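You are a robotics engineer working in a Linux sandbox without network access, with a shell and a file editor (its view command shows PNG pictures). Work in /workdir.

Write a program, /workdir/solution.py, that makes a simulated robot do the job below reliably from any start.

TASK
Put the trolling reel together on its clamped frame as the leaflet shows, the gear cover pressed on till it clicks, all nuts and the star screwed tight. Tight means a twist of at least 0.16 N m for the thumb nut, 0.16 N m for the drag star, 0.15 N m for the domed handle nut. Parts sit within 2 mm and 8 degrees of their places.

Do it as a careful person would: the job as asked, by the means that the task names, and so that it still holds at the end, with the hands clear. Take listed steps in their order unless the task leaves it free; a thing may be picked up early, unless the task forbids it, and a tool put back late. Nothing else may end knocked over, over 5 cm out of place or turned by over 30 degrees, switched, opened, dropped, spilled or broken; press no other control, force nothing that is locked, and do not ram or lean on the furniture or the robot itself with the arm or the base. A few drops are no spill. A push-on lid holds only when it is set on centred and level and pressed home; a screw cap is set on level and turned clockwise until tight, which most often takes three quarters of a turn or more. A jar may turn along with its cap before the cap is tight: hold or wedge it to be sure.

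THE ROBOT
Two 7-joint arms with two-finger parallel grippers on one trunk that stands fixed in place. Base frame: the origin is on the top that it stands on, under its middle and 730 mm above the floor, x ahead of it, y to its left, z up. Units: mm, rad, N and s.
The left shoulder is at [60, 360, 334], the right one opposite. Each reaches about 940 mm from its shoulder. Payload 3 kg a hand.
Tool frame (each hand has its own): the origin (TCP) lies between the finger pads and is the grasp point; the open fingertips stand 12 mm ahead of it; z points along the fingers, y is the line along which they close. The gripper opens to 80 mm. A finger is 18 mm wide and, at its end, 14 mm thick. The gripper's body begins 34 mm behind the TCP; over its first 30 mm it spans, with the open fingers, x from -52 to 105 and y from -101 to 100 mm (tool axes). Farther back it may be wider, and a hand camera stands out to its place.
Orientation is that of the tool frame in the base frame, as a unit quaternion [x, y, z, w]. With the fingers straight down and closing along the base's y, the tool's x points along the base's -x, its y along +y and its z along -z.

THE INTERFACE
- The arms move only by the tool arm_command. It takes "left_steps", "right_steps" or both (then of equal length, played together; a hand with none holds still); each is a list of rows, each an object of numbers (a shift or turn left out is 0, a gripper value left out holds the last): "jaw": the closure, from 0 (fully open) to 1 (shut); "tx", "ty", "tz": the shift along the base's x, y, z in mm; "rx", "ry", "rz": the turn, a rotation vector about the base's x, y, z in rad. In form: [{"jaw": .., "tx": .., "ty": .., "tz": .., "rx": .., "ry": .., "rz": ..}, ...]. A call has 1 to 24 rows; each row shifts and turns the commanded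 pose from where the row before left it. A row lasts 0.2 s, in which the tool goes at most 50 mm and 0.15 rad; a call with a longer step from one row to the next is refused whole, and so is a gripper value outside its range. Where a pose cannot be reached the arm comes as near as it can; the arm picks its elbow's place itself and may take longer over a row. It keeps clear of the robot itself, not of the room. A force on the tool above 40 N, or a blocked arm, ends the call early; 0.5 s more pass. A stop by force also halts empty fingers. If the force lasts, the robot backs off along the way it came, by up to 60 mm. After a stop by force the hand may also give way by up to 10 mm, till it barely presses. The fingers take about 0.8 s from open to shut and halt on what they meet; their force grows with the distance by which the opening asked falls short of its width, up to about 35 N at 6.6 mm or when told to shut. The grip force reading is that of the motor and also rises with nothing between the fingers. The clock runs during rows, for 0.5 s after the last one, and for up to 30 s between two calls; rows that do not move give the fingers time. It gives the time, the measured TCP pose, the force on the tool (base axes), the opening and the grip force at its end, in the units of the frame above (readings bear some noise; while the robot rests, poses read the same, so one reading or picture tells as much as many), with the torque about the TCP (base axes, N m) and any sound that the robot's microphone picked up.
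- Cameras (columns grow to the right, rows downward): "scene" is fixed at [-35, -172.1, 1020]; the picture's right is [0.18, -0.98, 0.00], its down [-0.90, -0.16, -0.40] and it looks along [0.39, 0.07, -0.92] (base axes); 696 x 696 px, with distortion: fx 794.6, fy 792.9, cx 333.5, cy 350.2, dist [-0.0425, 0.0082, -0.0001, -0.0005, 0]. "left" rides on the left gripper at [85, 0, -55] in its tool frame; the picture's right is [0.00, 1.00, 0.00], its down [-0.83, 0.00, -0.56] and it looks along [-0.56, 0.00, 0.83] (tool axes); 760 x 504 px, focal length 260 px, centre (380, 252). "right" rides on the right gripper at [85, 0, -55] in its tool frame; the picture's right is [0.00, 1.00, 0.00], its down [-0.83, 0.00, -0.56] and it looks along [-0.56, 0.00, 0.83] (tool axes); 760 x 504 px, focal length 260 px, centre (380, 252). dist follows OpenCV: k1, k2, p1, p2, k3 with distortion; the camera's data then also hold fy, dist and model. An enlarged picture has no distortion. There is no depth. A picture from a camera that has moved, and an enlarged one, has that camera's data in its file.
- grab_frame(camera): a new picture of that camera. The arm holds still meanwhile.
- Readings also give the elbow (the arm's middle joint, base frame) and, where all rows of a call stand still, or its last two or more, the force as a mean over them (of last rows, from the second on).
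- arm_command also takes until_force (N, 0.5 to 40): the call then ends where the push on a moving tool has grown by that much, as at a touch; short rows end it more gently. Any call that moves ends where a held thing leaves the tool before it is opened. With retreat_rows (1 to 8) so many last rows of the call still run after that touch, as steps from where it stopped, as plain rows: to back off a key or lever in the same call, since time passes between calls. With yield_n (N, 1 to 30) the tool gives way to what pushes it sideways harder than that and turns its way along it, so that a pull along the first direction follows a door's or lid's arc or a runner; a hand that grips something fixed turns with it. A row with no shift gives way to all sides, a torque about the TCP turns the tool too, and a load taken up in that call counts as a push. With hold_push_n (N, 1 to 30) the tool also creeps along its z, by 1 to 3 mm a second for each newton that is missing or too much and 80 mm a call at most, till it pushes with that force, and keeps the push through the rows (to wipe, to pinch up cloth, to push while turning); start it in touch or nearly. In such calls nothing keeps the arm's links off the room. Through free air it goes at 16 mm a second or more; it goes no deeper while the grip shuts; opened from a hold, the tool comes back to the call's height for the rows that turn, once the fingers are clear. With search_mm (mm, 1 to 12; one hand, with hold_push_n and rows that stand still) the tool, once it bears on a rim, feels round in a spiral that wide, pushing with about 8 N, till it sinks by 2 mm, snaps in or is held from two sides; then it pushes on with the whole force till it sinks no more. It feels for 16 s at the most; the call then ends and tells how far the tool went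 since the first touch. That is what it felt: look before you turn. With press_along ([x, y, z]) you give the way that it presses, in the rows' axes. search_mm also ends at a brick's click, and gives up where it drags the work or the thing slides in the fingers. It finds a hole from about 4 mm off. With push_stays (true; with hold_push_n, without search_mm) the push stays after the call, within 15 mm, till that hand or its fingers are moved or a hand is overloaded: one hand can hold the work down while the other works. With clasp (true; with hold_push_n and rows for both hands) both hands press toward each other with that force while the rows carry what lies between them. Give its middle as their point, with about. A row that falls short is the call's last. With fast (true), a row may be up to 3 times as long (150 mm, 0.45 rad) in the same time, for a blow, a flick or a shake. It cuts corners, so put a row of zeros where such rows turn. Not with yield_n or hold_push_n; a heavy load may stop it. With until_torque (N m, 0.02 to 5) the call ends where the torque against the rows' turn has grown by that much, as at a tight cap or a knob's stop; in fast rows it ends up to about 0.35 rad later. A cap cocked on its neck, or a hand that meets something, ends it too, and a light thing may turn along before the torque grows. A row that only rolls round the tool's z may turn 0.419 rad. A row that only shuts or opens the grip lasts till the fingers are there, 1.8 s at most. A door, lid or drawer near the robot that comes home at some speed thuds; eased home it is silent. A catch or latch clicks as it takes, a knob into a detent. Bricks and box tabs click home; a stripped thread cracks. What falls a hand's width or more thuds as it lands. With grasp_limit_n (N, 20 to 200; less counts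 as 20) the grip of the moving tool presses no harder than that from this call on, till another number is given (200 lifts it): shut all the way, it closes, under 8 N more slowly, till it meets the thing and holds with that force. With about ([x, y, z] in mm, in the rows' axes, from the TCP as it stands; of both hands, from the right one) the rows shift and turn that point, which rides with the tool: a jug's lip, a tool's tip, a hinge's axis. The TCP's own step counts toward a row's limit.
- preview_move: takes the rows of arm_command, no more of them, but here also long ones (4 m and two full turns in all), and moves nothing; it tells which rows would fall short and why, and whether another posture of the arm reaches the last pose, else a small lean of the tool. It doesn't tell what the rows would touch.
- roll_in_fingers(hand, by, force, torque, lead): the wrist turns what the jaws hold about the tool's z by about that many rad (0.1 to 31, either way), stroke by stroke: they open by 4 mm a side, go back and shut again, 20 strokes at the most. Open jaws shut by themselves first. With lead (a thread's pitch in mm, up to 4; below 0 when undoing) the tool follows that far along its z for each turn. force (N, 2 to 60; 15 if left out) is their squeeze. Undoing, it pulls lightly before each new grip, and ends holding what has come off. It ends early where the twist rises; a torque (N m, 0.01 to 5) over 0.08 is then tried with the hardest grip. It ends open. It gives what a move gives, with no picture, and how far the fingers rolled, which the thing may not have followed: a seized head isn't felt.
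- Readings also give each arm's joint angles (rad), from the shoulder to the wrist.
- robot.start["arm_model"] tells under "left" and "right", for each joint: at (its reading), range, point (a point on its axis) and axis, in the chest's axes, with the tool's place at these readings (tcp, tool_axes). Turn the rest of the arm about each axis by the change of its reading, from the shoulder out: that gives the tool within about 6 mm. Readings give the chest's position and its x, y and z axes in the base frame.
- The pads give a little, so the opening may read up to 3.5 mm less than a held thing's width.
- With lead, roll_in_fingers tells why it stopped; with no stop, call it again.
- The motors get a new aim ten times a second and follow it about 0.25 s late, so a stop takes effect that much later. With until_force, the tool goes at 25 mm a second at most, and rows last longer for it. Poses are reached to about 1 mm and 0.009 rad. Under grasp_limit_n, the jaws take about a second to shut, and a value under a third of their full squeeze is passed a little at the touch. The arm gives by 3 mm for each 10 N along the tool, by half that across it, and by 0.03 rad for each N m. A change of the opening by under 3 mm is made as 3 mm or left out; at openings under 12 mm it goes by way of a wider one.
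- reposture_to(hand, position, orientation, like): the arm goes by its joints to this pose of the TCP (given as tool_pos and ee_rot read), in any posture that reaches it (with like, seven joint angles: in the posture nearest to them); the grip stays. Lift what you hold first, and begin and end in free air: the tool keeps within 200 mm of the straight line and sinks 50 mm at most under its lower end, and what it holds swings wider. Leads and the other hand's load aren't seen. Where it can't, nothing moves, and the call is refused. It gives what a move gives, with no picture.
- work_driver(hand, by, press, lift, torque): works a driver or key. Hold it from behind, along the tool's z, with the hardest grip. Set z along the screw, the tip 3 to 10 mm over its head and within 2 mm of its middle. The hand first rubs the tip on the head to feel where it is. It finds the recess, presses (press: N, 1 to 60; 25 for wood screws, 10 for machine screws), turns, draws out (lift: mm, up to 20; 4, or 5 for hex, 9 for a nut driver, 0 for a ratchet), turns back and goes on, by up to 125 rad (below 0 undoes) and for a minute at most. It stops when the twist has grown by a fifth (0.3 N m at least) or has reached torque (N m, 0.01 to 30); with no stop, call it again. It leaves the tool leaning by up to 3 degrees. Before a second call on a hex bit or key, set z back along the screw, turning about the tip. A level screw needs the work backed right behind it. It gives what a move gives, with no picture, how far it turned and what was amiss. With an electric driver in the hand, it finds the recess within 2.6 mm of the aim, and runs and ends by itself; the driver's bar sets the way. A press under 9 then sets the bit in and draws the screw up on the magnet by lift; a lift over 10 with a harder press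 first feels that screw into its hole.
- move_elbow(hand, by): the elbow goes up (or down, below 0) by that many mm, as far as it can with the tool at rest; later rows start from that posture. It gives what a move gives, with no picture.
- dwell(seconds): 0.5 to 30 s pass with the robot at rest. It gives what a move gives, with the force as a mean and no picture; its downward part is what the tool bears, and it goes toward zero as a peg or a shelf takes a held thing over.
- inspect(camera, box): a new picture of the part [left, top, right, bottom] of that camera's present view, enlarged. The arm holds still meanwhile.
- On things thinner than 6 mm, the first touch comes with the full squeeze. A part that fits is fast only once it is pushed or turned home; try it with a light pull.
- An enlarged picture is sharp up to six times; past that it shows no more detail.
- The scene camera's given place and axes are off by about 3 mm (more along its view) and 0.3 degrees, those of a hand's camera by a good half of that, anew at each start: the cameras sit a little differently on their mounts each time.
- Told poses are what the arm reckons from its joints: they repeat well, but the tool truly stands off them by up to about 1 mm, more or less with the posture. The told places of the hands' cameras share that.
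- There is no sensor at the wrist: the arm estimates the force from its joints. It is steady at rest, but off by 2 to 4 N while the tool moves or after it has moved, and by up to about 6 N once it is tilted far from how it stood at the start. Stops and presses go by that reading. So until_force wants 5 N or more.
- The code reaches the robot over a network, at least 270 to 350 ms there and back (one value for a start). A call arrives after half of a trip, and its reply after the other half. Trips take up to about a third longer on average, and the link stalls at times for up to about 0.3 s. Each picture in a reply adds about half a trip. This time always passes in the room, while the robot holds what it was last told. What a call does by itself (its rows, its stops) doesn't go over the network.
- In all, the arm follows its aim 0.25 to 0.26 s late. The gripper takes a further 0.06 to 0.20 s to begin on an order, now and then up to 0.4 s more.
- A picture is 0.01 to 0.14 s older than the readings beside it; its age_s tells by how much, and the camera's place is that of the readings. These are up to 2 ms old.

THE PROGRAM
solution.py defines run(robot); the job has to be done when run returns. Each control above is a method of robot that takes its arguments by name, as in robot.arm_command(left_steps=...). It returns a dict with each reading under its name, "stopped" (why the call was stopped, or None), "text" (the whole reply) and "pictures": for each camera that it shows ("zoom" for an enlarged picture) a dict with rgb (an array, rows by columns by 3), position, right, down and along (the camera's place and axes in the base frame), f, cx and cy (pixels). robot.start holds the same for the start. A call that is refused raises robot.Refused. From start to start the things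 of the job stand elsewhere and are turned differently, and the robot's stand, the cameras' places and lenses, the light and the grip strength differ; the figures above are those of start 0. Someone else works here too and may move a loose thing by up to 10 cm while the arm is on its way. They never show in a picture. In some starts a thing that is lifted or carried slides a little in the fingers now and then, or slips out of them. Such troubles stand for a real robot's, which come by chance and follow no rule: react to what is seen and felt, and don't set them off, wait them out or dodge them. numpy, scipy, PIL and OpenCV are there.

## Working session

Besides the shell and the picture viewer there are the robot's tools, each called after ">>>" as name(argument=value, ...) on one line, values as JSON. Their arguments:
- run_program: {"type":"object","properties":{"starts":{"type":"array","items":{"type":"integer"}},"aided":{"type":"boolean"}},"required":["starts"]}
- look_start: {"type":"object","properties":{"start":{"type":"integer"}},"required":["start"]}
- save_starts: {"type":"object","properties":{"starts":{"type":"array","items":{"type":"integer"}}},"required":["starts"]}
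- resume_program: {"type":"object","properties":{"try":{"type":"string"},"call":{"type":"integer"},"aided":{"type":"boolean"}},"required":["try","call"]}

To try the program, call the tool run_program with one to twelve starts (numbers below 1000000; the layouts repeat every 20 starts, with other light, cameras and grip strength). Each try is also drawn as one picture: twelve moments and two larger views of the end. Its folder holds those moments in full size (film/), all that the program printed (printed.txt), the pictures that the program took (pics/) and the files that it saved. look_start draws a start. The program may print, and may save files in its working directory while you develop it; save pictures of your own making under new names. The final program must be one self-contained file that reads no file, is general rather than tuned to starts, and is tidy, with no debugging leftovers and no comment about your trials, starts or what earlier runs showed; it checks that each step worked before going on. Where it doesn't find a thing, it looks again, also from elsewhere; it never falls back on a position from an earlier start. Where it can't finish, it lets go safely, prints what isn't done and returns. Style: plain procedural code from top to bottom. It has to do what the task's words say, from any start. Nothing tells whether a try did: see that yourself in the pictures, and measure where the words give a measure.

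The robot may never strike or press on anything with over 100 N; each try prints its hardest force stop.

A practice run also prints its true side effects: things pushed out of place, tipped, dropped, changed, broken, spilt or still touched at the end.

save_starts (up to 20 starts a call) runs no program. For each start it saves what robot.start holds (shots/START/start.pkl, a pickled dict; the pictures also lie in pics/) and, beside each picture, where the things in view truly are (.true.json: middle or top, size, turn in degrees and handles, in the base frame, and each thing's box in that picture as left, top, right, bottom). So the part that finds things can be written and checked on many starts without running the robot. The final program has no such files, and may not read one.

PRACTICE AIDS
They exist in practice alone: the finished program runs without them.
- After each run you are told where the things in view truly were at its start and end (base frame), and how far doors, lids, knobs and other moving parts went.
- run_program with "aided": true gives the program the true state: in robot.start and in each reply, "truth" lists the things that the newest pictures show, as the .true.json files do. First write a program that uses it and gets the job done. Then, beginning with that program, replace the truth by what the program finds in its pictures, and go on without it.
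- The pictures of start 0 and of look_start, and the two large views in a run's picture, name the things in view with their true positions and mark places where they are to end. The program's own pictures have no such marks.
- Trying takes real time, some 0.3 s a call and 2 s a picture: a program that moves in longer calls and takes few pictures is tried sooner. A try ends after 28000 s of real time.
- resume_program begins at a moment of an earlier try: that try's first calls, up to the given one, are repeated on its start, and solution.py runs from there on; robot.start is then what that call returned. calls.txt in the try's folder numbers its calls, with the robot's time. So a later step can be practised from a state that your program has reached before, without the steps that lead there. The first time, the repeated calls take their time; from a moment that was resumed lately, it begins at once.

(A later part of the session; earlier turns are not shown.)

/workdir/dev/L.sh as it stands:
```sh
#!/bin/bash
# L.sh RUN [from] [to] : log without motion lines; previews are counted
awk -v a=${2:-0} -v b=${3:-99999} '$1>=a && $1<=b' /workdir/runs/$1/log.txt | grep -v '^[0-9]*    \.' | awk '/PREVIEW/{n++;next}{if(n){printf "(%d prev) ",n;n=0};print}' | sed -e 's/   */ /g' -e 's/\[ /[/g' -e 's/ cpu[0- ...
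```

```bash
cd /workdir; cat dev/src/c_find.py dev/src/b_shapes.py
```

```text
# ---------------------------------------------------------------------------------------------------- finding parts

CELL, LEVEL, WAYS = 2.0, 4.0, 6  # the edge volume's cell, the step between its levels and its number of directions
SURE = 0.72  # a close fit with this score leaves no doubt
FLOORS = np.array([0, 8, 16, 24])  # heights over the base of a search that a part may rest at


def flattened(view, corner, size, cell, height):
    """The view as it would lie on a level plane, with x down the rows, and where it covers that plane."""
    into = inverse(eye_of(view)) @ shift(*corner, height)
    lens = np.array([[view.f, 0, view.centre[0]], [0, view.f, view.centre[1]], [0, 0, 1]])
    warp = lens @ np.c_[cell * into[:3, 1], cell * into[:3, 0], into[:3, 3]]
    level = int(np.clip(np.log2(cell * view.f / (eye_of(view)[2, 3] - height)), 0, 3))
    warp[:2] /= 2 ** level
    source, how = view.levels[level], cv2.INTER_LINEAR | cv2.WARP_INVERSE_MAP
    covered = cv2.warpPerspective(np.ones(source.shape[:2], np.uint8), warp, tuple(size[::-1]), flags=how)
    return cv2.warpPerspective(source, warp, tuple(size[::-1]), flags=how, borderMode=cv2.BORDER_REPLICATE), covered


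def edge_volume(views, corner, size, base, levels):
    """For each level from the base up, direction and cell: how well the views agree that an edge runs there."""
    layers, border = [], 90
    for view in [view for view in views if eye_of(view)[2, 3] > base + 20]:
        eye, start = eye_of(view)[:3, 3] - [0, 0, base], corner - border
        flat, covered = flattened(view, start, 2 * size + 2 * border, CELL / 2, base)
        flat = cv2.GaussianBlur(BRIGHTNESS[flat], (0, 0), 0.6)
        slopes = [cv2.Sobel(flat, -1, *order) / 4 for order in ((0, 1), (1, 0))]
        xx, xy, yy = [np.einsum("ijk,ijk->ij", slopes[a], slopes[b]) for a, b in ((0, 0), (0, 1), (1, 1))]
        strengths = [np.sqrt(np.abs(xx * np.sin(way) ** 2 - xy * np.sin(2 * way) + yy * np.cos(way) ** 2))
                     for way in np.linspace(0, np.pi, WAYS, endpoint=False, dtype=np.float32)]
        away = norm(start + CELL * grid(*map(np.arange, size + border)) - eye[:2]).reshape(size + border) / eye[2]
        weight = 255 * cv2.erode(covered, np.ones((5, 5)))[::2, ::2] / (1 + away ** 2) ** 3
        maps = [(strength - strengths[way - WAYS // 2] - cv2.GaussianBlur(strength, (0, 0), 2.5) / 2).clip(0) ** 2
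                for way, strength in enumerate(strengths)]
        maps = [cv2.dilate(square / (square + 0.12 ** 2), np.ones((3, 3)))[::2, ::2] * weight for square in maps]
        layers.append((eye, np.array([*maps, weight]).astype(np.uint8)))
    volume = np.zeros((levels, WAYS, *size), np.uint8)
    for level in range(levels):
        total = np.zeros((WAYS + 1, *size), np.float32)
        for eye, maps in layers:
            scale = eye[2] / max(eye[2] - level * LEVEL, 1)
            offset = ((scale - 1) * (corner - eye[:2]) + border) / CELL
            warp = np.array([[scale, 0, offset[1]], [0, scale, offset[0]]])
            for summed, source in zip(total, maps):
                summed += cv2.warpAffine(source, warp, tuple(size[::-1]), flags=cv2.INTER_LINEAR | cv2.WARP_INVERSE_MAP)
        volume[level] = 255 * total[:-1] / (total[-1] + 5)
    return volume


def rests(kind, dropped):
    """The ways a part may rest on the plane z = 0 with its middle over the origin, in groups of all its turns."""
    shape, leans = SHAPES[kind], [(lean, 0) for lean in LYING.get(kind, ())]
    step = min(20 * DEG, 4 / shape.radius)
    if dropped:
        leans = list(product((25, 55, 90), range(0, PERIODS.get(kind, 1), 90)))
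        leans += [] if kind in REVERSIBLE else [(180 - lean, side) for lean, side in [(0, 0), *leans] if lean < 90]
    for lean, side in [(0, 0), *leans]:
        period = (360 if lean % 180 else PERIODS.get(kind, 1)) * DEG
        pose = turn(y=lean * DEG) @ turn(z=side * DEG) @ shift(*-shape.middle)
        pose[2, 3] -= placed(pose, shape.skin)[:, 2].min()
        yield [turn(z=yaw) @ pose for yaw in np.linspace(0, period, int(np.ceil(period / step)), endpoint=False)]


def hunches(kind, dropped, volume, corner, base, floors, count):
    """The poses in which the part's edges, as seen from above, find most support in the volume."""
    shape, size = SHAPES[kind], np.array(volume.shape[2:])
    pad = int(shape.radius / CELL) + 2
    under = cells(corner + CELL * grid(*map(np.arange, size)).reshape(*size, 2))
    supports = np.where(job.ground > 45, 0, job.heights if dropped else job.fixed.clip(0, 19))
    lowest, highest = -widened(-job.ground, 4)[under] - base, widened(supports, 0.7 * shape.radius)[under] - base
    floors = {floor: fits for floor in floors if (fits := (lowest < floor + 4) & (highest > floor - 4)).any()}
    for poses in rests(kind, dropped):
        edges = seen_edges(shape, placed(inverse(poses[0]), [1, 1, 300]))
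        edges = edges[np.abs(unit(edges[:, 1]) @ poses[0][2, :3]) < 0.5]
        edges = edges[np.linspace(0, len(edges) - 1, min(len(edges), 64)).astype(int)]
        poses = [(shift(z=floor) @ pose, fits) for pose in poses for floor, fits in floors.items()]
        best, which = np.zeros(size, np.uint16), np.zeros(size, np.uint16)
        for number, (pose, fits) in enumerate(poses):
            along = edges[:, 1] @ pose[:3, :3].T
            ways = np.rint(np.arctan2(along[:, 1], along[:, 0]) / np.pi * WAYS).astype(int) % WAYS
            total = np.zeros(size + 2 * pad, np.uint16)
            for (x, y, level), way in zip(np.rint(placed(pose, edges[:, 0]) / [CELL, CELL, LEVEL]).astype(int), ways):
                total[pad - x:pad - x + size[0], pad - y:pad - y + size[1]] += volume[min(level, len(volume) - 1), way]
            total = total[pad:-pad, pad:-pad] * fits
            which[total > best] = number
            best = np.maximum(best, total)
        for _ in range(count):
            spot = np.unravel_index(best.argmax(), best.shape)
            if best[spot]:
                yield shift(*(corner + CELL * np.array(spot)), base) @ poses[which[spot]][0]
            cv2.circle(best, (int(spot[1]), int(spot[0])), 5, 0, -1)


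def in_sight(point, eyes, heights):
    """From which of the eyes nothing on the height map hides the point."""
    rays = point + np.linspace(0.2, 1, 40)[:, None, None] * (eyes - point)
    return (rays[..., 2] > heights[cells(rays)] - 6).all(0)


def best_views(views, point, count):
    """The views that show the point largest and most nearly from above."""
    def merit(view):
        local = placed(inverse(eye_of(view)), point)
        upward = unit(eye_of(view)[:3, 3] - point)[2]
        shown = local[2] > 0 and in_picture(view, pixels(view, local), 8) and in_sight(point, eye_of(view)[None, :3, 3], job.heights)[0]
        return shown * upward * view.f / norm(local)

    return [view for view in sorted(views, key=merit)[:-count - 1:-1] if merit(view) > 0]


def agreement(shape, pose, views, slack, others=()):
    """From 0 to 1: how well the shape's edges lie on those of the views, in every direction alike."""
    matched, total = np.zeros(4), np.full(4, 1e-6)
    for view in views:
        edges = edges_in(view, shape, pose, others)
        if len(edges) > 5:
            found = probe(view, pose, edges, 2 * slack)
            worth = (found.worth * np.exp(-0.5 * (found.misses / slack) ** 2)).max(1)
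            runs = edges[:, 1] @ pose[:3, :3].T @ eye_of(view)[:3, :3]
            lengthwise = (pose[:3, 1] @ eye_of(view)[:3, :3])[:2] @ [1, 1j]
            ways = np.rint(np.angle(runs[:, :2] @ [1, 1j] * np.conj(lengthwise)) * 4 / np.pi).astype(int) % 4
            matched += np.bincount(ways, found.lengths * worth, 4)
            total += np.bincount(ways, found.lengths, 4)
    return np.exp(np.average(np.log(matched / total + 0.02), weights=np.sqrt(total)))


def refined(kind, pose, views, spread, reaches, others=(), axes=np.eye(3)):
    """Fits a part, first coarsely and then with its teeth. Gives its pose and how well that matches."""
    shape = SHAPES[kind]
    if kind in TEETH and pose[2, 2] > 0.8:
        count, shape = TEETH[kind]
        pose, reaches = fit(shape, pose, views, spread, reaches[:-1], others, axes), (1.0, 0.7)
        pose = max((pose @ turn(z=step * np.pi / 2 / count) for step in range(4)),
                   key=lambda tried: agreement(shape, tried, views, 0.4, others))
    pose = fit(shape, pose, views, spread, reaches, others, axes)
    return pose, agreement(shape, pose, views, 0.5, others)


def likeness(kind, pose, views):
    """From 0 to 1: how far the part has its colour, for which glare may stand, and the dark spots on the end that shows."""
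    shape, alike = SHAPES[kind], []
    for view in views:
        into = inverse(eye_of(view)) @ pose
        end = unit(inverse(into)[:3, 3] - shape.middle)[2]
        spots = [spot for spot in DARK_SPOTS.get(kind, []) if end * np.sign(spot[2] - shape.middle[2]) > (-0.4 if kind == "handle" else 0.5)]
        seen = colours(view, pixels(view, placed(into, [*spots, *shape.skin[::3]]))[None])[0].astype(float)
        red, green, blue = np.median(seen, axis=0)
        coldest, warmest, darkest, brightest = TINTS[kind]
        warmth, brightness = (red - blue) / (red + blue + 10), max(red, green, blue)
        tinted = np.clip(1 + 6 * min(warmth - coldest, warmest - warmth), brightness > 235, 1) * (darkest <= brightness < brightest)
        spotted = 0.6 + 0.4 * (seen[:len(spots)].max() < 90) if spots else 1 if pose[2, 2] > 0.8 or kind == "cover" else 0.85
        alike.append((0.5 + 0.5 * tinted) * spotted)
    return np.mean(alike)


def texture(kind, pose, views):
    """From 0 to 1: how far a drum shows smooth ends in close views, and ribs along its side if it has them."""
    if kind not in DRUMS:
        return 1
    radius, low, high, ribbed = DRUMS[kind]
    angles, rows, up = np.arange(0, 2 * np.pi, 0.35 / radius), np.linspace(0, 1, 5)[:, None, None], np.array([0, 0, 1])
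    ring = np.c_[np.cos(angles), np.sin(angles), 0 * angles]
    bands = [(radius * ring + (low + 2 + (high - low - 4) * rows) * up, ring, high - low, ribbed)]
    bands += [((0.74 + 0.1 * rows) * radius * ring + z * up, way * up, radius / 2, False) for z, way in ((low, -1), (high, 1))]
    matched = total = 1e-6
    for view, (points, normals, width, ribs) in product(views, bands):
        into = inverse(eye_of(view)) @ pose
        spots, facing = pixels(view, placed(into, points)), (unit(inverse(into)[:3, 3] - points[2]) * normals).sum(1)
        weights = width * facing * (facing > 0.3) * in_picture(view, spots[2])
        for other, place in view.blockers:
            weights *= ~hidden(other, placed(inverse(place) @ pose, points[2]), placed(inverse(place), eye_of(view)[:3, 3]))
        seen = BRIGHTNESS[colours(view, spots)].mean(2)
        fine = seen - sum(np.roll(seen, step, 1) for step in range(-3, 4)) / 7
        rough, alike = [(pairs.mean(0) * weights).sum() / (weights.sum() + 1e-6) for pairs in (fine * fine, fine[1:] * fine[:-1])]
        matched += weights.sum() * (np.clip(alike / (rough + 1e-4) / 0.8, 0, 1) if ribs else 1 / (1 + (rough / 0.13 ** 2) ** 2))
        total += weights.sum()
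    return 0.4 + 0.6 * matched / total


def sunk(points):
    """How deep the lowest of the points lie in the table or the furniture."""
    return np.percentile((job.ground[cells(points)] - points[:, 2]).clip(0), 95)


def footing(kind, pose):
    """From 0 to 1: how well a loose part in this pose rests on something without reaching into it.

    On a leaflet it is only drawn, and where the reel has its like it is that one.
    """
    middle = placed(pose, SHAPES[kind].middle)
    x, y, _ = placed(inverse(job.frame), middle)
    if (kind != "stand" and x > LEAFLET_FOOT + 8 and any(front < y < back for front, back in LEAFLETS)
            or any(part.kind == kind and norm(middle_of(part) - middle) < 16 for part in job.reel)):
        return 0
    points = placed(pose, SHAPES[kind].skin)
    afloat = max((points[:, 2] - job.maps[4][cells(points)]).min(), 0)
    buried = np.median(points[:, 2] - job.heights[cells(points)]) < -1.5
    return (0.7 + 0.3 / (1 + (afloat / 4) ** 4)) / (1 + (sunk(points) / 4) ** 4) * (0.3 if buried else 1)


def candidates(kinds, views, low, high, base=0, count=0, dropped=()):
    """Poses that parts of these kinds may have between two corners of the table, each with its score, the best first.

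    With a count, that many are tried for each rest; without, two for each rest and floor. Dropped kinds may lie any way.
    """
    size, found = np.ceil((high - low) / CELL).astype(int), []
    tallest = max(2 * SHAPES[kind].radius for kind in kinds)
    volume = edge_volume(views, low, size, base, int(min(tallest + max(FLOORS), 104) / LEVEL) + 1)
    for kind in kinds:
        searches = [(FLOORS, COUNTS.get(kind, 1) - 1 + count)] if count else [([floor], 2) for floor in FLOORS]
        lean = 0.15 if kind in dropped else 0.07
        for pose in [pose for search in searches for pose in hunches(kind, kind in dropped, volume, low, base, *search)]:
            near = best_views(views, placed(pose, SHAPES[kind].middle), 4)
            if near:
                pose, score = refined(kind, pose, near, [3, 3, 1.5, lean, lean, 0.1], (4, 2, 1.2))
                score *= likeness(kind, pose, near) * footing(kind, pose)
                found.append(SimpleNamespace(kind=kind, pose=pose, score=score, dropped=kind in dropped))
    return sorted(found, key=lambda part: -part.score)


def body(part):
    return placed(part.pose, SHAPES[part.kind].skin)


def middle_of(part):
    return placed(part.pose, SHAPES[part.kind].middle)


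def overlap(first, second):
    """Whether two parts would take up the same room."""
    ground = [{tuple(cell) for cell in np.rint(body(part)[:, :2] / 3)} for part in (first, second)]
    return len(ground[0] & ground[1]) > 0.25 * min(map(len, ground))


def chosen(found, known=()):
    """The best candidates that fit together with the known parts, no more of a kind than there are."""
    parts = list(known)
    for part in sorted(found, key=lambda part: -part.score * SHAPES[part.kind].radius ** 0.2):
        if sum(other.kind == part.kind for other in parts) < COUNTS.get(part.kind, 1) and not any(overlap(part, other) for other in parts):
            parts.append(part)
    return parts


def judged(kind, seed, views, lean):
    """The part as fitted to close views from the seed, with its score. A pose that is let to lean scores less than a level one."""
    radius = SHAPES[kind].radius
    pose, score = refined(kind, seed, views, [3, 3, 3, lean, lean, max(lean, 0.2)], (np.clip(radius / 6, 3, 8), 3, 1.5, 0.6))
    score *= likeness(kind, pose, views) * footing(kind, pose) * texture(kind, pose, views)
    return SimpleNamespace(kind=kind, pose=pose, score=score * (1 if lean < 0.01 else 0.97 if radius > 30 else 0.88))


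def pinned_down(kind, views, part, reach):
    """The part of this kind that fits close views best near where a part was seen.

    As long as none fits well, the best fits are shaken about at random and fitted again.
    """
    shape, point, chance = SHAPES[kind], middle_of(part), np.random.default_rng(0)
    base = max(8 * round(body(part)[:, 2].min() / 8) - 16, 0)
    found = candidates([kind], views, point[:2] - reach - shape.radius, point[:2] + reach + shape.radius, base, 0, [kind] * part.dropped)
    poses = [other.pose for other in found if norm(middle_of(other) - point) < reach + 10]
    fits = [judged(kind, part.pose, views, 0.15)]
    for end in (1, 0, -1):  # upright, lying and upside down
        for pose in [pose for pose in poses if int(pose[2, 2] / 0.8) == end][:2]:
            middle = placed(pose, shape.middle)
            if end:
                level = turned_about(middle, np.cross(pose[:3, 2], [0, 0, end])) @ pose
                level = turned_about(middle, np.cross(level[:3, 2], [0, 0, end])) @ level
                seeds = [(level, 0.003)] + [(turned_about(middle, (0.25 * np.cos(way), 0.25 * np.sin(way), 0)) @ level, 0.15)
                                            for way in np.arange(6) * 60 * DEG] + [(pose, 0.15)]
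            else:
                seeds = [(turned_about(middle, (0, 0, way)) @ pose, 0.1) for way in np.arange(8) * 45 * DEG]
            fits += [judged(kind, seed, views, lean) for seed, lean in seeds]
    for spin, move in [(2, 3), (0.1, 6), (0.5, 3), (2, 1), (0.15, 1.5), (0.1, 6)] * int(750 / shape.radius):
        fits.sort(key=lambda other: -other.score)
        if fits[0].score < SURE:
            other = fits[int(chance.random() ** 3 * min(len(fits), 20))]
            shaken = shift(*chance.normal(0, move, 3)) @ turned_about(middle_of(other), chance.normal(0, spin, 3))
            fits.append(judged(kind, shaken @ other.pose, views, 0.3))
    return max(fits, key=lambda other: other.score)


# ---------------------------------------------------------------------------------------------------- shapes

def circle(radius, x=0.0, y=0.0):
    angles = np.linspace(0, 2 * np.pi, 4 * int(np.clip(radius, 5, 20)), endpoint=False)
    return np.c_[x + radius * np.cos(angles), y + radius * np.sin(angles)]


def oblong(left, right, front, back):
    return np.array([[left, front], [right, front], [right, back], [left, back]], float)


def repeated(corners, count):
    """An outline made of the same corners all the way round."""
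    return np.vstack([np.dot(corners, turn(z=-2 * np.pi * step / count)[:2, :2]) for step in range(count)])


def hull(*outlines):
    return cv2.convexHull(np.vstack(outlines).astype(np.float32))[:, 0].astype(float)


def prism(low, high, *outlines, pose=np.eye(4)):
    """A block between two heights, with its edges and points on its skin. Outlines after the first are holes."""
    box = np.array([[*outlines[0].min(0), low], [*outlines[0].max(0), high]])
    mask = np.zeros((4 * np.ptp(box, axis=0)[:2] + 2).astype(int), np.uint8)
    cv2.fillPoly(mask, [np.rint(4 * (outline - box[0, :2]))[:, ::-1].astype(np.int32) for outline in outlines], 1)
    up, edges = np.array([0, 0, 1.0]), []  # a piece of edge is its middle, its run and the normals of its two faces
    spacing = np.clip(np.ptp(box, axis=0).max() / 16, 1.5, 4)
    for number, outline in enumerate(outlines):
        corners = np.c_[outline, np.zeros(len(outline))]
        sides = np.roll(corners, -1, 0) - corners
        normals = unit(np.cross(sides, up)) * (-1 if number else 1)
        for corner, side, normal, previous in zip(corners, sides, normals, np.roll(normals, 1, 0)):
            for start, run, other in ((low, side, -up), (high, side, up), (low, (high - low) * up, previous)):
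                count = max(1, round(norm(run) / spacing))
                edges += [[corner + start * up + (piece + 0.5) * run / count, run / count, normal, other] for piece in range(count)]
    edges = np.array(edges) @ pose[:3, :3].T
    edges[:, 0] += pose[:3, 3]
    faces = grid(*[np.arange(1, size, 8) for size in mask.shape]).astype(int)
    faces = faces[mask[tuple(faces.T)] > 0] / 4 + box[0, :2]
    skin = [edges[:, 0]] + [placed(pose, np.c_[faces, np.full(len(faces), z)]) for z in (low, high)]
    return SimpleNamespace(edges=edges, skin=np.vstack(skin), box=box, into=inverse(pose),
                           mask=cv2.erode(mask, np.ones((3, 3)), borderValue=0))


def thinned(points, spacing):
    return points[np.unique(np.rint(points / spacing), axis=0, return_index=True)[1]]


def solid(*prisms, dome=None):
    """A shape made of prisms. A dome is given by its radius and the heights of its rim and top; it has no creases."""
    edges = np.vstack([block.edges for block in prisms])
    if dome:
        radius, low, high = dome
        prisms += (prism(low, (low + high) / 2, circle(0.72 * radius)), prism(low, high, circle(1)))
    skin = thinned(np.vstack([block.skin for block in prisms]), 1.5)
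    middle = (skin.min(0) + skin.max(0)) / 2
    return SimpleNamespace(prisms=prisms, edges=edges, dome=dome, skin=skin, middle=middle, radius=norm(skin - middle).max())


def cap(height, outside, inside, hole):
    """A hollow shape that is open below and has a hole in its top. No edge shows where its top joins its wall."""
    shape = solid(prism(0, height, outside, inside), prism(height - 2, height, inside, hole))
    shape.edges = shape.edges[[z < 0.1 or abs(cv2.pointPolygonTest(np.float32(inside), (x, y), True)) > 0.5 for x, y, z in shape.edges[:, 0]]]
    return shape


def hidden(shape, points, eye):
    """Which of the points the shape hides from the eye, all in the shape's own frame."""
    covered = np.zeros(len(points), bool)
    for block in shape.prisms:
        starts = placed(block.into, points)
        rays = placed(block.into, eye) - starts + 1e-6
        reach = (block.box[:, None] + [[[0.2]], [[-0.2]]] - starts) / rays
        enter, leave = reach.min(0).max(1).clip(0), reach.max(0).min(1).clip(None, 1)
        hit = enter < leave
        if hit.any():
            inside = starts[hit, :2] + rays[hit, :2] * np.linspace(enter[hit], leave[hit], 9)[..., None]
            index = np.rint(4 * (inside - block.box[0, :2])).astype(int)
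            covered[hit] |= block.mask[index[..., 0], index[..., 1]].any(0)
    return covered


def dome_outline(radius, low, high, eye):
    """The pieces of edge along which a dome stands out against what lies behind it."""
    ball = (radius ** 2 / (high - low) + high - low) / 2
    middle, angles = np.array([0, 0, high - ball]), np.arange(0, 2 * np.pi, 1.5 / ball)[:, None]
    sight = unit(eye - middle)
    across = unit(np.cross(sight, [0, 0, 1]))
    normals = np.cos(angles) * across + np.sin(angles) * np.cross(sight, across)
    edges = np.stack([middle + ball * normals, 1.5 * np.cross(sight, normals), normals, normals], 1)
    return edges[edges[:, 0, 2] > low + 0.5]


def seen_edges(shape, eye):
    """The shape's creases and outlines that show from the eye."""
    points, _, first, second = shape.edges.transpose(1, 0, 2)
    facing = [((eye - points) * normal).sum(1) > 0 for normal in (first, second)]
    edges = shape.edges[np.where((first * second).sum(1) < 0.85, facing[0] | facing[1], facing[0] ^ facing[1])]
    edges = edges[~hidden(shape, edges[:, 0], eye)]
    return np.vstack([edges, dome_outline(*shape.dome, eye)]) if shape.dome else edges


# Each part has its origin under its hole and is turned as in the finished reel.
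RODS = [(-51.0, 0.0), (8.86, 50.23), (8.86, -50.23)]
SHAFT = (30.0, 0.0)
BLADE = np.array([(15, 19), (34, 24), (34, 32), (15, 37), (-15, 37), (-34, 32), (-34, 24), (-15, 19)], float)
SIDEWAYS = turn(z=np.pi / 2) @ turn(x=np.pi / 2)
SHAPES = {
    "stand": solid(prism(0, 22, oblong(-80, 80, -80, 80)), prism(22, 30, circle(57), circle(5.3))),
    "frame": solid(prism(29.9, 30, circle(55.8), circle(5.3)),
                   *[prism(30, 104.6, circle(2.5, *rod)) for rod in RODS],
                   *[prism(30, 37, circle(2, -51, y)) for y in (-11, 11)]),
    "foot": solid(prism(0, 56, oblong(-5.8, 5.8, -17, 17), circle(2.9), circle(2.4, 0, 11), circle(2.4, 0, -11)),
                  prism(20, 36, oblong(-13.3, -5.8, -12, 12)), prism(-16.3, -13.3, BLADE, pose=SIDEWAYS)),
    "pillar": solid(prism(0, 56, circle(6), circle(2.9))),
    "spool": solid(prism(0, 10, circle(5)), prism(10.5, 12, circle(43)), prism(12, 59, circle(38.5)),
                   prism(59, 61, circle(43)), prism(61, 63, circle(9)), prism(63, 91, circle(5))),
    "head plate": solid(prism(3, 5, circle(60)), prism(0, 8, circle(55.8), circle(5.3), *[circle(2.9, *rod) for rod in RODS]),
                        prism(8, 9.5, circle(9, *SHAFT)),
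                        prism(9.5, 54, circle(5, *SHAFT)), prism(54, 70, circle(3.1, *SHAFT))),
    "thumb nut": solid(prism(0, 4.2, circle(7)), prism(4.2, 14, circle(10.7), circle(2.9))),
    "main gear": solid(prism(0, 10, circle(22), circle(5.3))),
    "pinion": solid(prism(0, 14, circle(8.2), circle(5.3))),
    "black washer": solid(prism(0.4, 2.2, circle(18), circle(5.5))),
    "steel washer": solid(prism(0, 2.5, circle(16), circle(5.5))),
    "sleeve": solid(prism(0, 16, circle(8), circle(5.3))),
    "cover": cap(24, hull(circle(27.3), circle(14, -30)), hull(circle(24.7), circle(11.4, -30)), circle(8.5)),
    "star": solid(prism(0, 10, repeated([(10.8, -6), (25.5, -3), (28, 0), (25.5, 3)], 6), circle(5.3))),
    "handle": solid(prism(0, 5, hull(circle(8, 0, 48), circle(8, 0, -48)), oblong(-3.4, 3.4, -3.4, 3.4)),
                    *[prism(9, 26.5, circle(8.7, 0, y)) for y in (-48, 48)]),
    "domed nut": solid(prism(-0.1, 0, circle(3.1)), prism(0, 13.5, circle(10.7)), dome=(10, 13.5, 17.5)),
}
COUNTS = {"pillar": 2, "thumb nut": 3}
TEETH = {  # the number of teeth and the toothed face
    "main gear": (42, solid(prism(9.9, 10, repeated([(21, -0.9), (22.7, -0.45), (22.7, 0.45), (21, 0.9)], 42), circle(5.3)))),
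    "pinion": (14, solid(prism(13.9, 14, repeated([(7.2, -0.95), (9, -0.5), (9, 0.5), (7.2, 0.95)], 14), circle(5.3)))),
}
# Parts shaped like drums: the radius, the heights of both ends and whether the side is ribbed.
DRUMS = {"thumb nut": (10.7, 4.2, 14, True), "main gear": (21.5, 0, 10, True), "pinion": (8, 0, 14, True),
         "sleeve": (8, 0, 16, False), "domed nut": (10.7, 0, 13.5, True)}
# The turn about its own axis after which a part looks the same again, and the turns that lay it on its side.
PERIODS = {"stand": 90, "foot": 360, "head plate": 360, "cover": 360, "star": 60, "handle": 180}
LYING = {"foot": (90, -90), "handle": (90,), "pillar": (90,), "thumb nut": (90,), "pinion": (90,), "sleeve": (90,),
         "domed nut": (90,)}
TALL = ("foot", "pillar")
REVERSIBLE = ("foot", "pillar", "pinion", "sleeve", "main gear", "black washer", "steel washer", "star")  # alike at both ends
# How each part looks: from and to which warmth (red against blue), and from and to which brightness.
BRASS, BLACK, PALE = (0.5, 1, 0, 256), (-1, 0.35, 0, 70), (-1, 0.35, 75, 256)
TINTS = {"stand": (0.15, 1, 0, 256), "thumb nut": BRASS, "main gear": BRASS, "star": BRASS, "head plate": BRASS, "cover": BLACK, "black washer": BLACK,
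         "steel washer": PALE, "sleeve": PALE, "domed nut": (-1, 0.45, 0, 256), "pinion": (-1, 0.45, 0, 256),
         "handle": (-1, 0.45, 0, 110), "foot": (-1, 0.5, 0, 190), "pillar": (-1, 0.6, 0, 256), "spool": (-1, 1, 0, 256)}
DARK_SPOTS = {"foot": [(0, y, 55) for y in (-11, 0, 11)], "pillar": [(0, 0, 55)], "thumb nut": [(0, 0, 13), (0, 0, 1)],
              "pinion": [(0, 0, 12), (0, 0, 2)], "handle": [(0, -48, 18), (0, 48, 18)], "domed nut": [(0, 0, 1)]}
```

```bash
cd /workdir; python3 - <<'E'
import cv2,numpy as np
d='runs/038_start203/pics/'
import glob
ims=[]
for n in (273,277,280):
    f=glob.glob(d+f'*{n}_zoom.png'); f=[x for x in f if int(x.split('/')[-1].split('_')[0])==n][0]
    im=cv2.imread(f); ims.append(cv2.resize(im,(620,int(620*im.shape[0]/im.shape[1]))))
e=cv2.imread('runs/038_start203/film/11_3350s.png');print(e.shape)
h,w=e.shape[:2]
c=cv2.resize(e[int(h*.18):int(h*.18)+int(h*.33*ims[0].shape[0]/620),int(w*.62):int(w*.95)],(620,ims[0].shape[0]))
cv2.imwrite('v/a.png',np.vstack([np.hstack(ims[:2]),np.hstack([ims[2],c])]))
E
```

```text
Traceback (most recent call last):
  File "<stdin>", line 6, in <module>
IndexError: list index out of range
```

View /workdir/v/a.png

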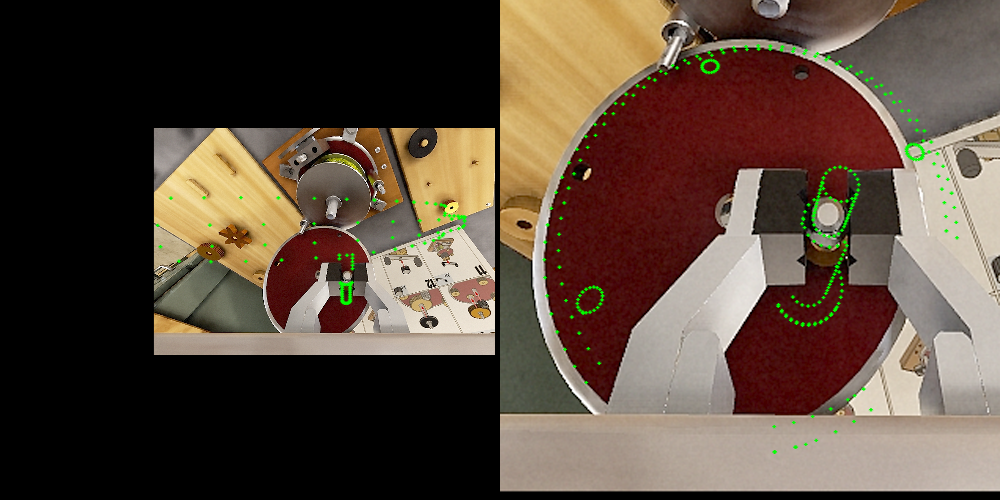

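```bash
cd /workdir; ls runs/038_start203/pics | grep png | sort -n | sed -n 1,80p | tr '\n' ' '; cat > dev/P.py <<'E'
# P.py RUN n1 n2 ... : sheet of pictures
import cv2,numpy as np,glob,sys,os
run=sys.argv[1];ims=[]
fs={int(os.path.basename(x).split('_')[0]):x for x in glob.glob(f'/workdir/runs/{run}/pics/*.png')}
for a in sys.argv[2:]:
    if a.startswith('o'): im=cv2.imread(glob.glob(f'/workdir/runs/{run}/o{int(a[1:]):03d}_*')[0])
    elif a.startswith('f'): im=cv2.imread(glob.glob(f'/workdir/runs/{run}/film/{int(a[1:]):02d}_*')[0])
    else: im=cv2.imread(fs[min(fs,key=lambda k:abs(k-int(a)))])
    s=min(620/im.shape[1],412/im.shape[0]);im=cv2.resize(im,None,fx=s,fy=s);t=np.zeros((412,620,3),np.uint8);t[:im.shape[0],:im.shape[1]]=im[:412,:620]
    cv2.putText(t,a,(2,16),0,.6,(255,255,0),2);ims.append(t)
if len(ims)%2: ims.append(ims[0]*0)
cv2.imwrite('/workdir/v/a.png',np.vstack([np.hstack(ims[i:i+2]) for i in range(0,len(ims),2)]))
E
python3 dev/P.py 038_start203 273 277 280 f11
```

```text
000_left.png 000_right.png 000_scene.png 011_zoom.png 016_zoom.png 027_zoom.png 033_zoom.png 036_zoom.png 040_zoom.png 044_zoom.png 055_zoom.png 059_zoom.png 062_zoom.png 066_zoom.png 069_zoom.png 073_zoom.png 077_zoom.png 080_zoom.png 084_zoom.png 087_zoom.png 091_zoom.png 094_zoom.png 098_zoom.png 101_zoom.png 113_zoom.png 117_zoom.png 125_zoom.png 136_zoom.png 147_zoom.png 150_zoom.png 156_zoom.png 159_zoom.png 166_zoom.png 175_zoom.png 185_zoom.png 188_zoom.png 196_zoom.png 203_zoom.png 215_zoom.png 218_zoom.png 221_zoom.png 224_zoom.png 228_zoom.png 231_zoom.png 234_zoom.png 237_zoom.png 240_zoom.png 250_zoom.png 254_zoom.png 260_zoom.png 270_zoom.png 279_zoom.png 282_zoom.png 290_zoom.png 294_zoom.png 301_zoom.png 313_zoom.png 318_zoom.png 321_zoom.png 324_zoom.png 328_zoom.png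 331_zoom.png 334_zoom.png 337_zoom.png 341_zoom.png 344_zoom.png 347_zoom.png 350_zoom.png 354_zoom.png 357_zoom.png 360_zoom.png 369_zoom.png 372_zoom.png 382_zoom.png 591_zoom.png 595_zoom.png 599_zoom.png 603_zoom.png 608_zoom.png 611_zoom.png 
```

View /workdir/v/a.png

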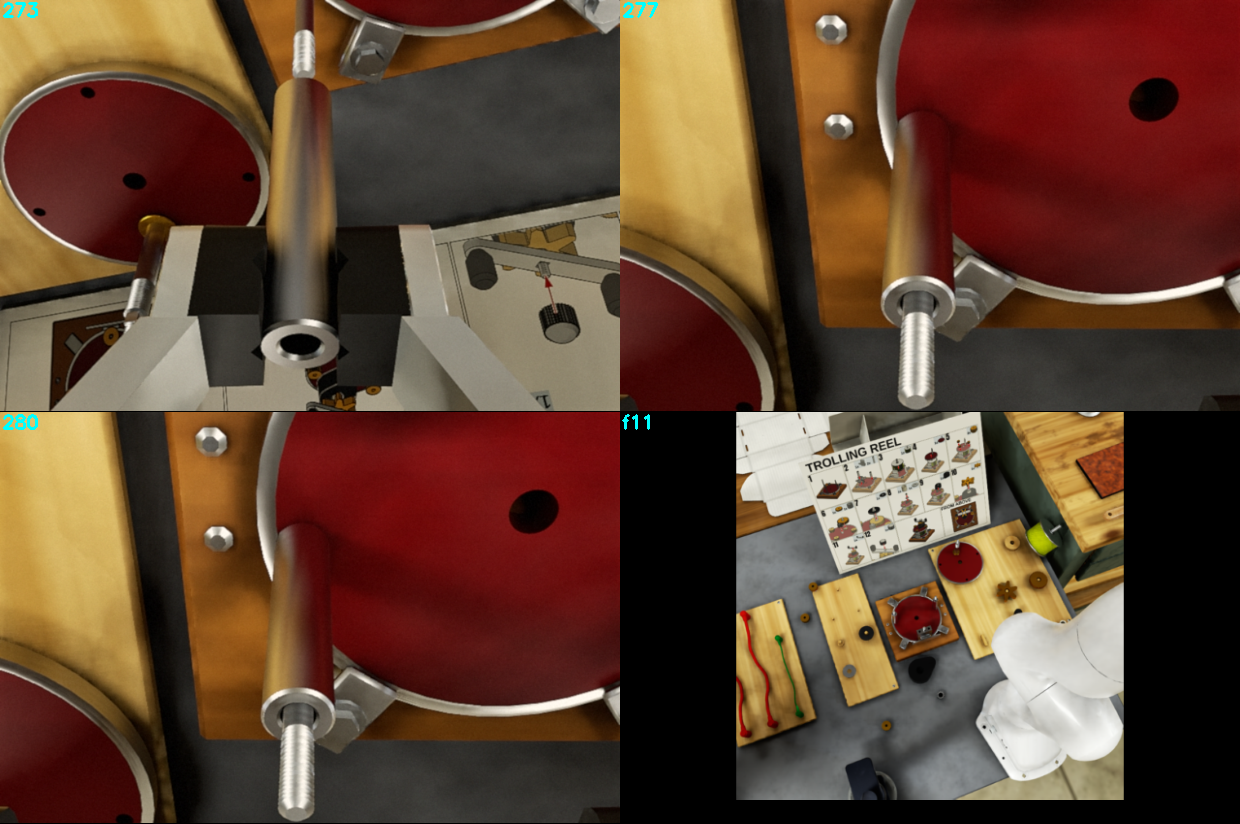

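```bash
cd /workdir; python3 dev/P.py 038_start203 301 313 318 321
```

```text
(no output)
```

View /workdir/v/a.png

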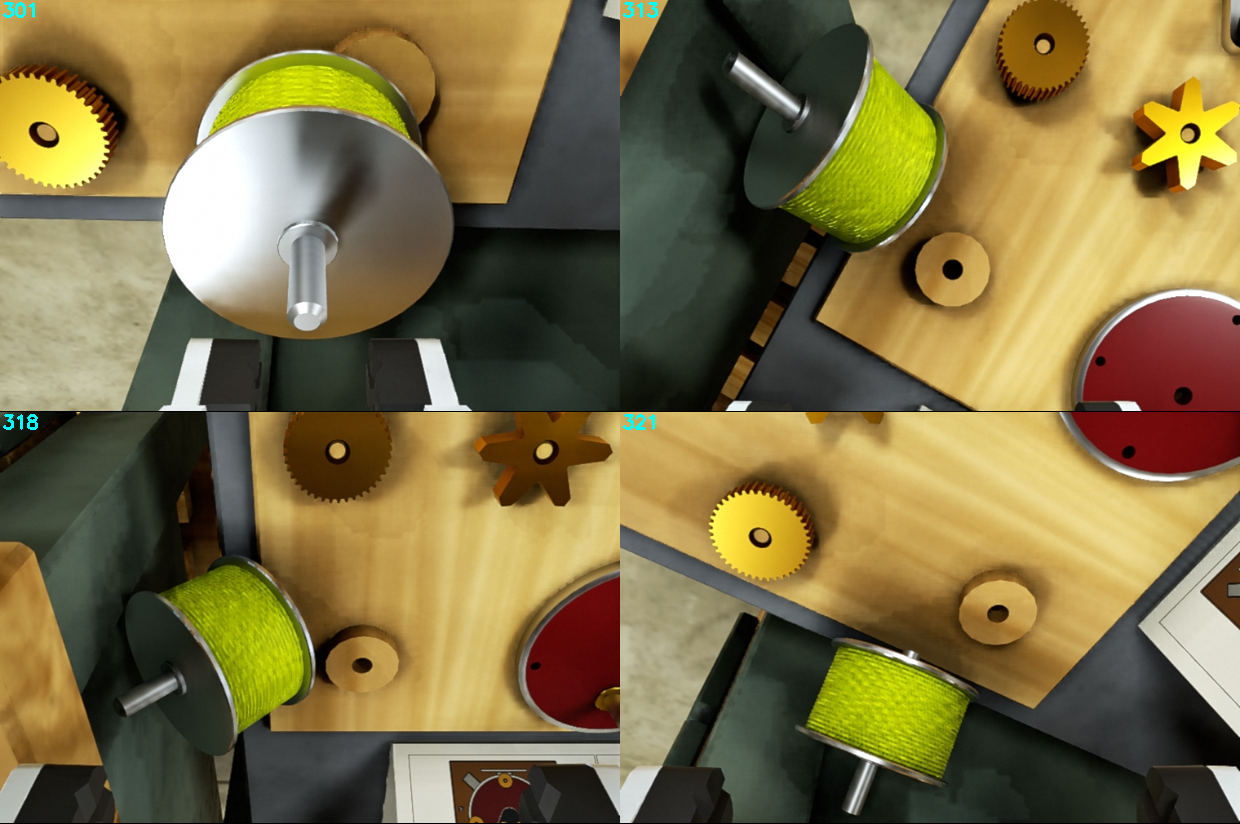

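```bash
cd /workdir; W=200 dev/L.sh 038_start206 | awk '$1>1500' | grep -v "TRUTH$" | cut -c1-230 | head -120
```

```text
1653 screw thumb nut left pitch0 sweep80 tight=True
1660 seen_on_reel thumb nut off[0. 0.2 -4.8] [349.4 -374. 94.2] y74.8 t0.9 s0.75 next0.37 o30
1660 do_step DONE thumb nut real2613
1660 == STEP 7 thumb nut call 694
1660 plan_for thumb nut right yaw60 pitch38 open36 cost13.6 spotNone
1693 examine thumb nut [239.3 -297.9 8.3] y2.9 t0.0 up1.0 [0.75] o31
1693 plan_for thumb nut right yaw60 pitch38 open36 cost12.7 spotNone
1711 take thumb nut hover0.75 all0.74 d[-0.3 -0.2 -0.2] w20.9/21.4
1718 has_slid thumb nut False d[0.2 0.8 0.6] r[-0. 0.5 -0. ] tight0.75 loose0.79 d[-1.1 0.8 -3.4] r[0.7 -16.2 0.7] o32
1735 seen_on_reel thumb nut off[0.5 -0.3 -0.2] [350.1 -475. 98.8] y-89.6 t0.3 s0.80 next0.35 o33
1906 screw thumb nut right pitch0 sweep75 tight=True
1914 seen_on_reel thumb nut off[0.4 -0.3 -4.9] [350.1 -475. 94.1] y-89.9 t0.4 s0.80 next0.35 o34
1914 do_step DONE thumb nut real2933
1914 == STEP 8 main gear call 811
1914 plan_for main gear right yaw60 pitch10 open58 cost11.3 spotNone
1934 examine main gear [331.2 -745.8 13.7] y1.2 t0.0 up1.0 [0.7] o35
1934 plan_for main gear right yaw300 pitch0 open58 cost10.9 spotNone
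1972 take main gear hover0.72 all0.70 d[-0. 0. 0.2] w42.6/44.0
1978 has_slid main gear False d[0.5 -0.1 -0.7] r[0. 0.7 -0.4] tight0.85 loose0.86 d[1.3 -0. -1.2] r[0.2 1.2 -0.7] o36
2006 seen_on_reel main gear off[0.7 -0.6 -0.2] [371.4 -424.9 95.8] y95.7 t0.3 s0.69 next0.36 o37
2006 do_step DONE main gear real3160
2006 == STEP 9 pinion call 849
2006 plan_for pinion right yaw15 pitch20 open30 cost19.2 spotNone
2019 examine pinion [300.7 -614.6 8.3] y1.9 t0.0 up1.0 [0.92] o38
2019 plan_for pinion right yaw330 pitch20 open30 cost19.2 spotNone
2040 best pinion [300.6 -614.3 8.3] y1.9 t0.1 0.99 o39
2040 SETBACK do_step do_step/bring/<genexpr>/fetch/take/take : the pinion did not come with the hand
2043 recover lost[]
2043 plan_for pinion right yaw285 pitch30 open30 cost20.7 spotNone
2055 best pinion [318.2 -635.3 23.8] y-9.9 t32.2 [0.19, 0.39] o40
2055 SETBACK do_step do_step/bring/<genexpr>/fetch/examine : the pinion is not where it was seen
2089 recover lost[]
2126 survey handle(233,-768)0.74 cover(108,-528)0.78 sleeve(151,-638)0.89 black(351,-300)0.73 star(331,-659)0.66 steel(262,-238)0.73 pinion(267,-562)0.78 domed(342,-595)0.69
2126 plan_for pinion right yaw195 pitch20 open30 cost19.6 spotNone
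2150 examine pinion [267.1 -562. 8. ] y2.4 t0.0 up1.0 [0.87] o41
2150 plan_for pinion right yaw45 pitch-10 open30 cost16.6 spotNone
2169 take pinion hover0.98 all0.98 d[-0. 0. -0.1] w14.4/16.4
2177 has_slid pinion False d[0.6 -1.1 0.7] r[0.3 -0.3 1.1] tight0.86 loose0.86 d[1.9 -1.2 -0.2] r[0.6 0.2 1.4] o42
2201 seen_on_reel pinion off[-0.1 -0.3 -0.3] [340.6 -424.8 93.7] y124.7 t0.2 s0.92 next0.45 o43
2201 do_step DONE pinion real3563
2201 == STEP 10 black washer call 946
2201 plan_for black washer right yaw225 pitch-10 open50 cost10.3 spotNone
2224 examine black washer [350.7 -299.5 17.1] y2.1 t0.1 up1.0 [0.92] o44
2224 plan_for black washer right yaw225 pitch-10 open50 cost8.8 spotNone
2243 take black washer hover0.85 all0.88 d[-0. 0. 0.1] w34.1/36.0
2249 has_slid black washer False d[0.1 -0. -0.1] r[0.2 -0.9 -0. ] tight0.82 loose0.82 d[0.1 -0. -0.1] r[0.2 -1. -0. ] o45
2267 seen_on_reel black washer off[0.6 0.2 -0.5] [371.2 -424.1 105.5] y-29.8 t0.3 s0.96 next0.57 o46
2267 do_step DONE black washer real3663
2267 == STEP 11 steel washer call 984
2267 plan_for steel washer left yaw225 pitch-20 open46 cost11.1 spotNone
2295 examine steel washer [261.9 -236.5 8.2] y1.1 t0.1 up1.0 [0.89] o47
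2295 plan_for steel washer left yaw345 pitch-10 open46 cost10.4 spotNone
2312 take steel washer hover0.94 all0.90 d[0.1 -0. -0.3] w30.0/32.0
2321 has_slid steel washer False d[-1. 1.2 -1.3] r[-0.1 0.9 0. ] tight0.87 loose0.93 d[-4.2 0.8 1.3] r[-0. -0.4 -1.1] o48
2326 SETBACK set_aside set_aside/settle : the hand fell short of its pose
2331 recover lost[('steel washer', array([231.1, -234.8, 10.8]))]
2347 plan_for steel washer left yaw135 pitch10 open46 cost13.0 spotNone
2362 examine steel washer* [231.1 -236.3 8. ] y1.5 t0.0 up1.0 [0.93] o49
2362 plan_for steel washer left yaw120 pitch10 open46 cost12.7 spotNone
2383 take steel washer hover0.95 all0.91 d[0. 0.1 -0.3] w29.8/32.0
2387 has_slid steel washer False d[0.4 -0.2 2.1] r[0.2 -0.1 0. ] tight0.89 loose0.90 d[0.1 -0.2 2.3] r[0.2 -0.3 0.1] o50
2397 set_aside steel washer [230. -235.8 5.5] y15.1 t0.0
2399 recover lost[]
2399 plan_for steel washer NONE
2433 examine steel washer* [232.1 -237.7 8. ] y-0.0 t0.1 up1.0 [0.92] o51
2433 plan_for steel washer right yaw345 pitch38 open46 cost12.8 spotNone
2453 best steel washer [231.8 -237.4 7.5] y-0.0 t0.1 0.92 o52
2453 SETBACK do_step do_step/bring/<genexpr>/fetch/take/take : the steel washer did not come with the hand
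2456 recover lost[]
2456 plan_for steel washer right yaw30 pitch30 open46 cost13.8 spotNone
2470 examine steel washer* [220.8 -233.6 8. ] y1.0 t0.1 up1.0 [0.92] o53
2470 plan_for steel washer right yaw45 pitch38 open46 cost14.0 spotNone
2490 best steel washer [220.9 -233.5 7.2] y1.0 t0.2 0.95 o54
2490 SETBACK do_step do_step/bring/<genexpr>/fetch/take/take : the steel washer did not come with the hand
2494 recover lost[]
2494 plan_for steel washer left yaw210 pitch-20 open46 cost15.2 spotNone
2528 examine steel washer* [207.5 -245.8 8.4] y-2.6 t0.1 up1.0 [0.89] o55
2553 best steel washer [208.3 -246.7 7.9] y-2.6 t0.6 0.91 o56
2553 SETBACK do_step do_step/bring/<genexpr>/fetch/take/take : the steel washer did not come with the hand
2558 recover lost[]
2558 plan_for steel washer left yaw210 pitch-20 open46 cost15.1 spotNone
2579 examine steel washer* [208.8 -258.2 8. ] y0.5 t0.0 up1.0 [0.91] o57
2579 plan_for steel washer left yaw210 pitch-20 open46 cost15.7 spotNone
2606 best steel washer [208.7 -259.1 7.7] y0.6 t0.3 0.92 o58
2606 SETBACK do_step do_step/bring/<genexpr>/fetch/take/take : the steel washer did not come with the hand
2610 recover lost[]
2610 plan_for steel washer left yaw165 pitch-20 open46 cost16.0 spotNone
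2626 examine steel washer* [207. -263.4 8. ] y-39.3 t0.2 up1.0 [0.86] o59
2626 plan_for steel washer left yaw210 pitch-20 open46 cost16.0 spotNone
2642 best steel washer [207.4 -263.4 7.6] y-39.3 t0.4 0.92 o60
2642 SETBACK do_step do_step/bring/<genexpr>/fetch/take/take : the steel washer did not come with the hand
2646 recover lost[]
2646 plan_for steel washer right yaw135 pitch48 open46 cost18.7 spotNone
2681 examine steel washer* [180.2 -262.1 0. ] y5.2 t0.1 up1.0 [0.92] o61
2681 plan_for steel washer right yaw345 pitch45 open46 cost24.9 spotNone
2699 best steel washer [180.4 -261.4 -0.6] y5.2 t0.0 0.94 o62
2699 SETBACK do_step do_step/bring/<genexpr>/fetch/take/take : the steel washer did not come with the hand
2703 recover lost[]
2703 plan_for steel washer left yaw345 pitch30 open46 cost20.6 spotNone
2743 plan_for steel washer left yaw210 pitch-20 open46 cost23.3 spotNone
2760 best steel washer [157.7 -260.5 -0.2] y1.3 t0.4 0.95 o64
2760 SETBACK do_step do_step/bring/<genexpr>/fetch/take/take/check_hold : the steel washer is not in the hand as it should be
2765 recover lost[('steel washer', array([157.4, -260.6, 11.7]))]
2800 plan_for steel washer NONE
2824 examine steel washer* [152.6 -260.6 0. ] y-12.0 t0.1 up1.0 [0.92] o65
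2824 plan_for steel washer right yaw75 pitch48 open46 cost20.4 spotNone
2842 best steel washer [152.4 -260.7 -0.7] y-12.0 t0.0 0.98 o66
2842 SETBACK do_step do_step/bring/<genexpr>/fetch/take/take : the steel washer did not come with the hand
2846 recover lost[]
2846 plan_for steel washer right yaw90 pitch48 open46 cost25.0 spotNone
2878 examine steel washer* [140.1 -283.4 7.6] y100.7 t32.0 up0.8 [0.5] o67
2878 plan_for steel washer NONE
2878 slide steel washer False [139.7 -282.9 8.7]
2878 slide steel washer False [139.7 -282.9 8.7]
2878 SETBACK do_step do_step/bring/make_room : the hand cannot get at the steel washer
2893 recover lost[]
2932 survey handle(233,-768)0.75 cover(108,-528)0.75 star(331,-659)0.67 sleeve(151,-638)0.74 domed(343,-594)0.68 steel(529,-652)0.39
2954 plan_for steel washer right yaw0 pitch-52 open46 cost17.8 spotNone
2970 best steel washer [531.7 -651.9 20.5] y-6.7 t86.0 [0.49] o68
2970 SETBACK do_step do_step/bring/<genexpr>/fetch/examine : the steel washer is not where it was seen
```

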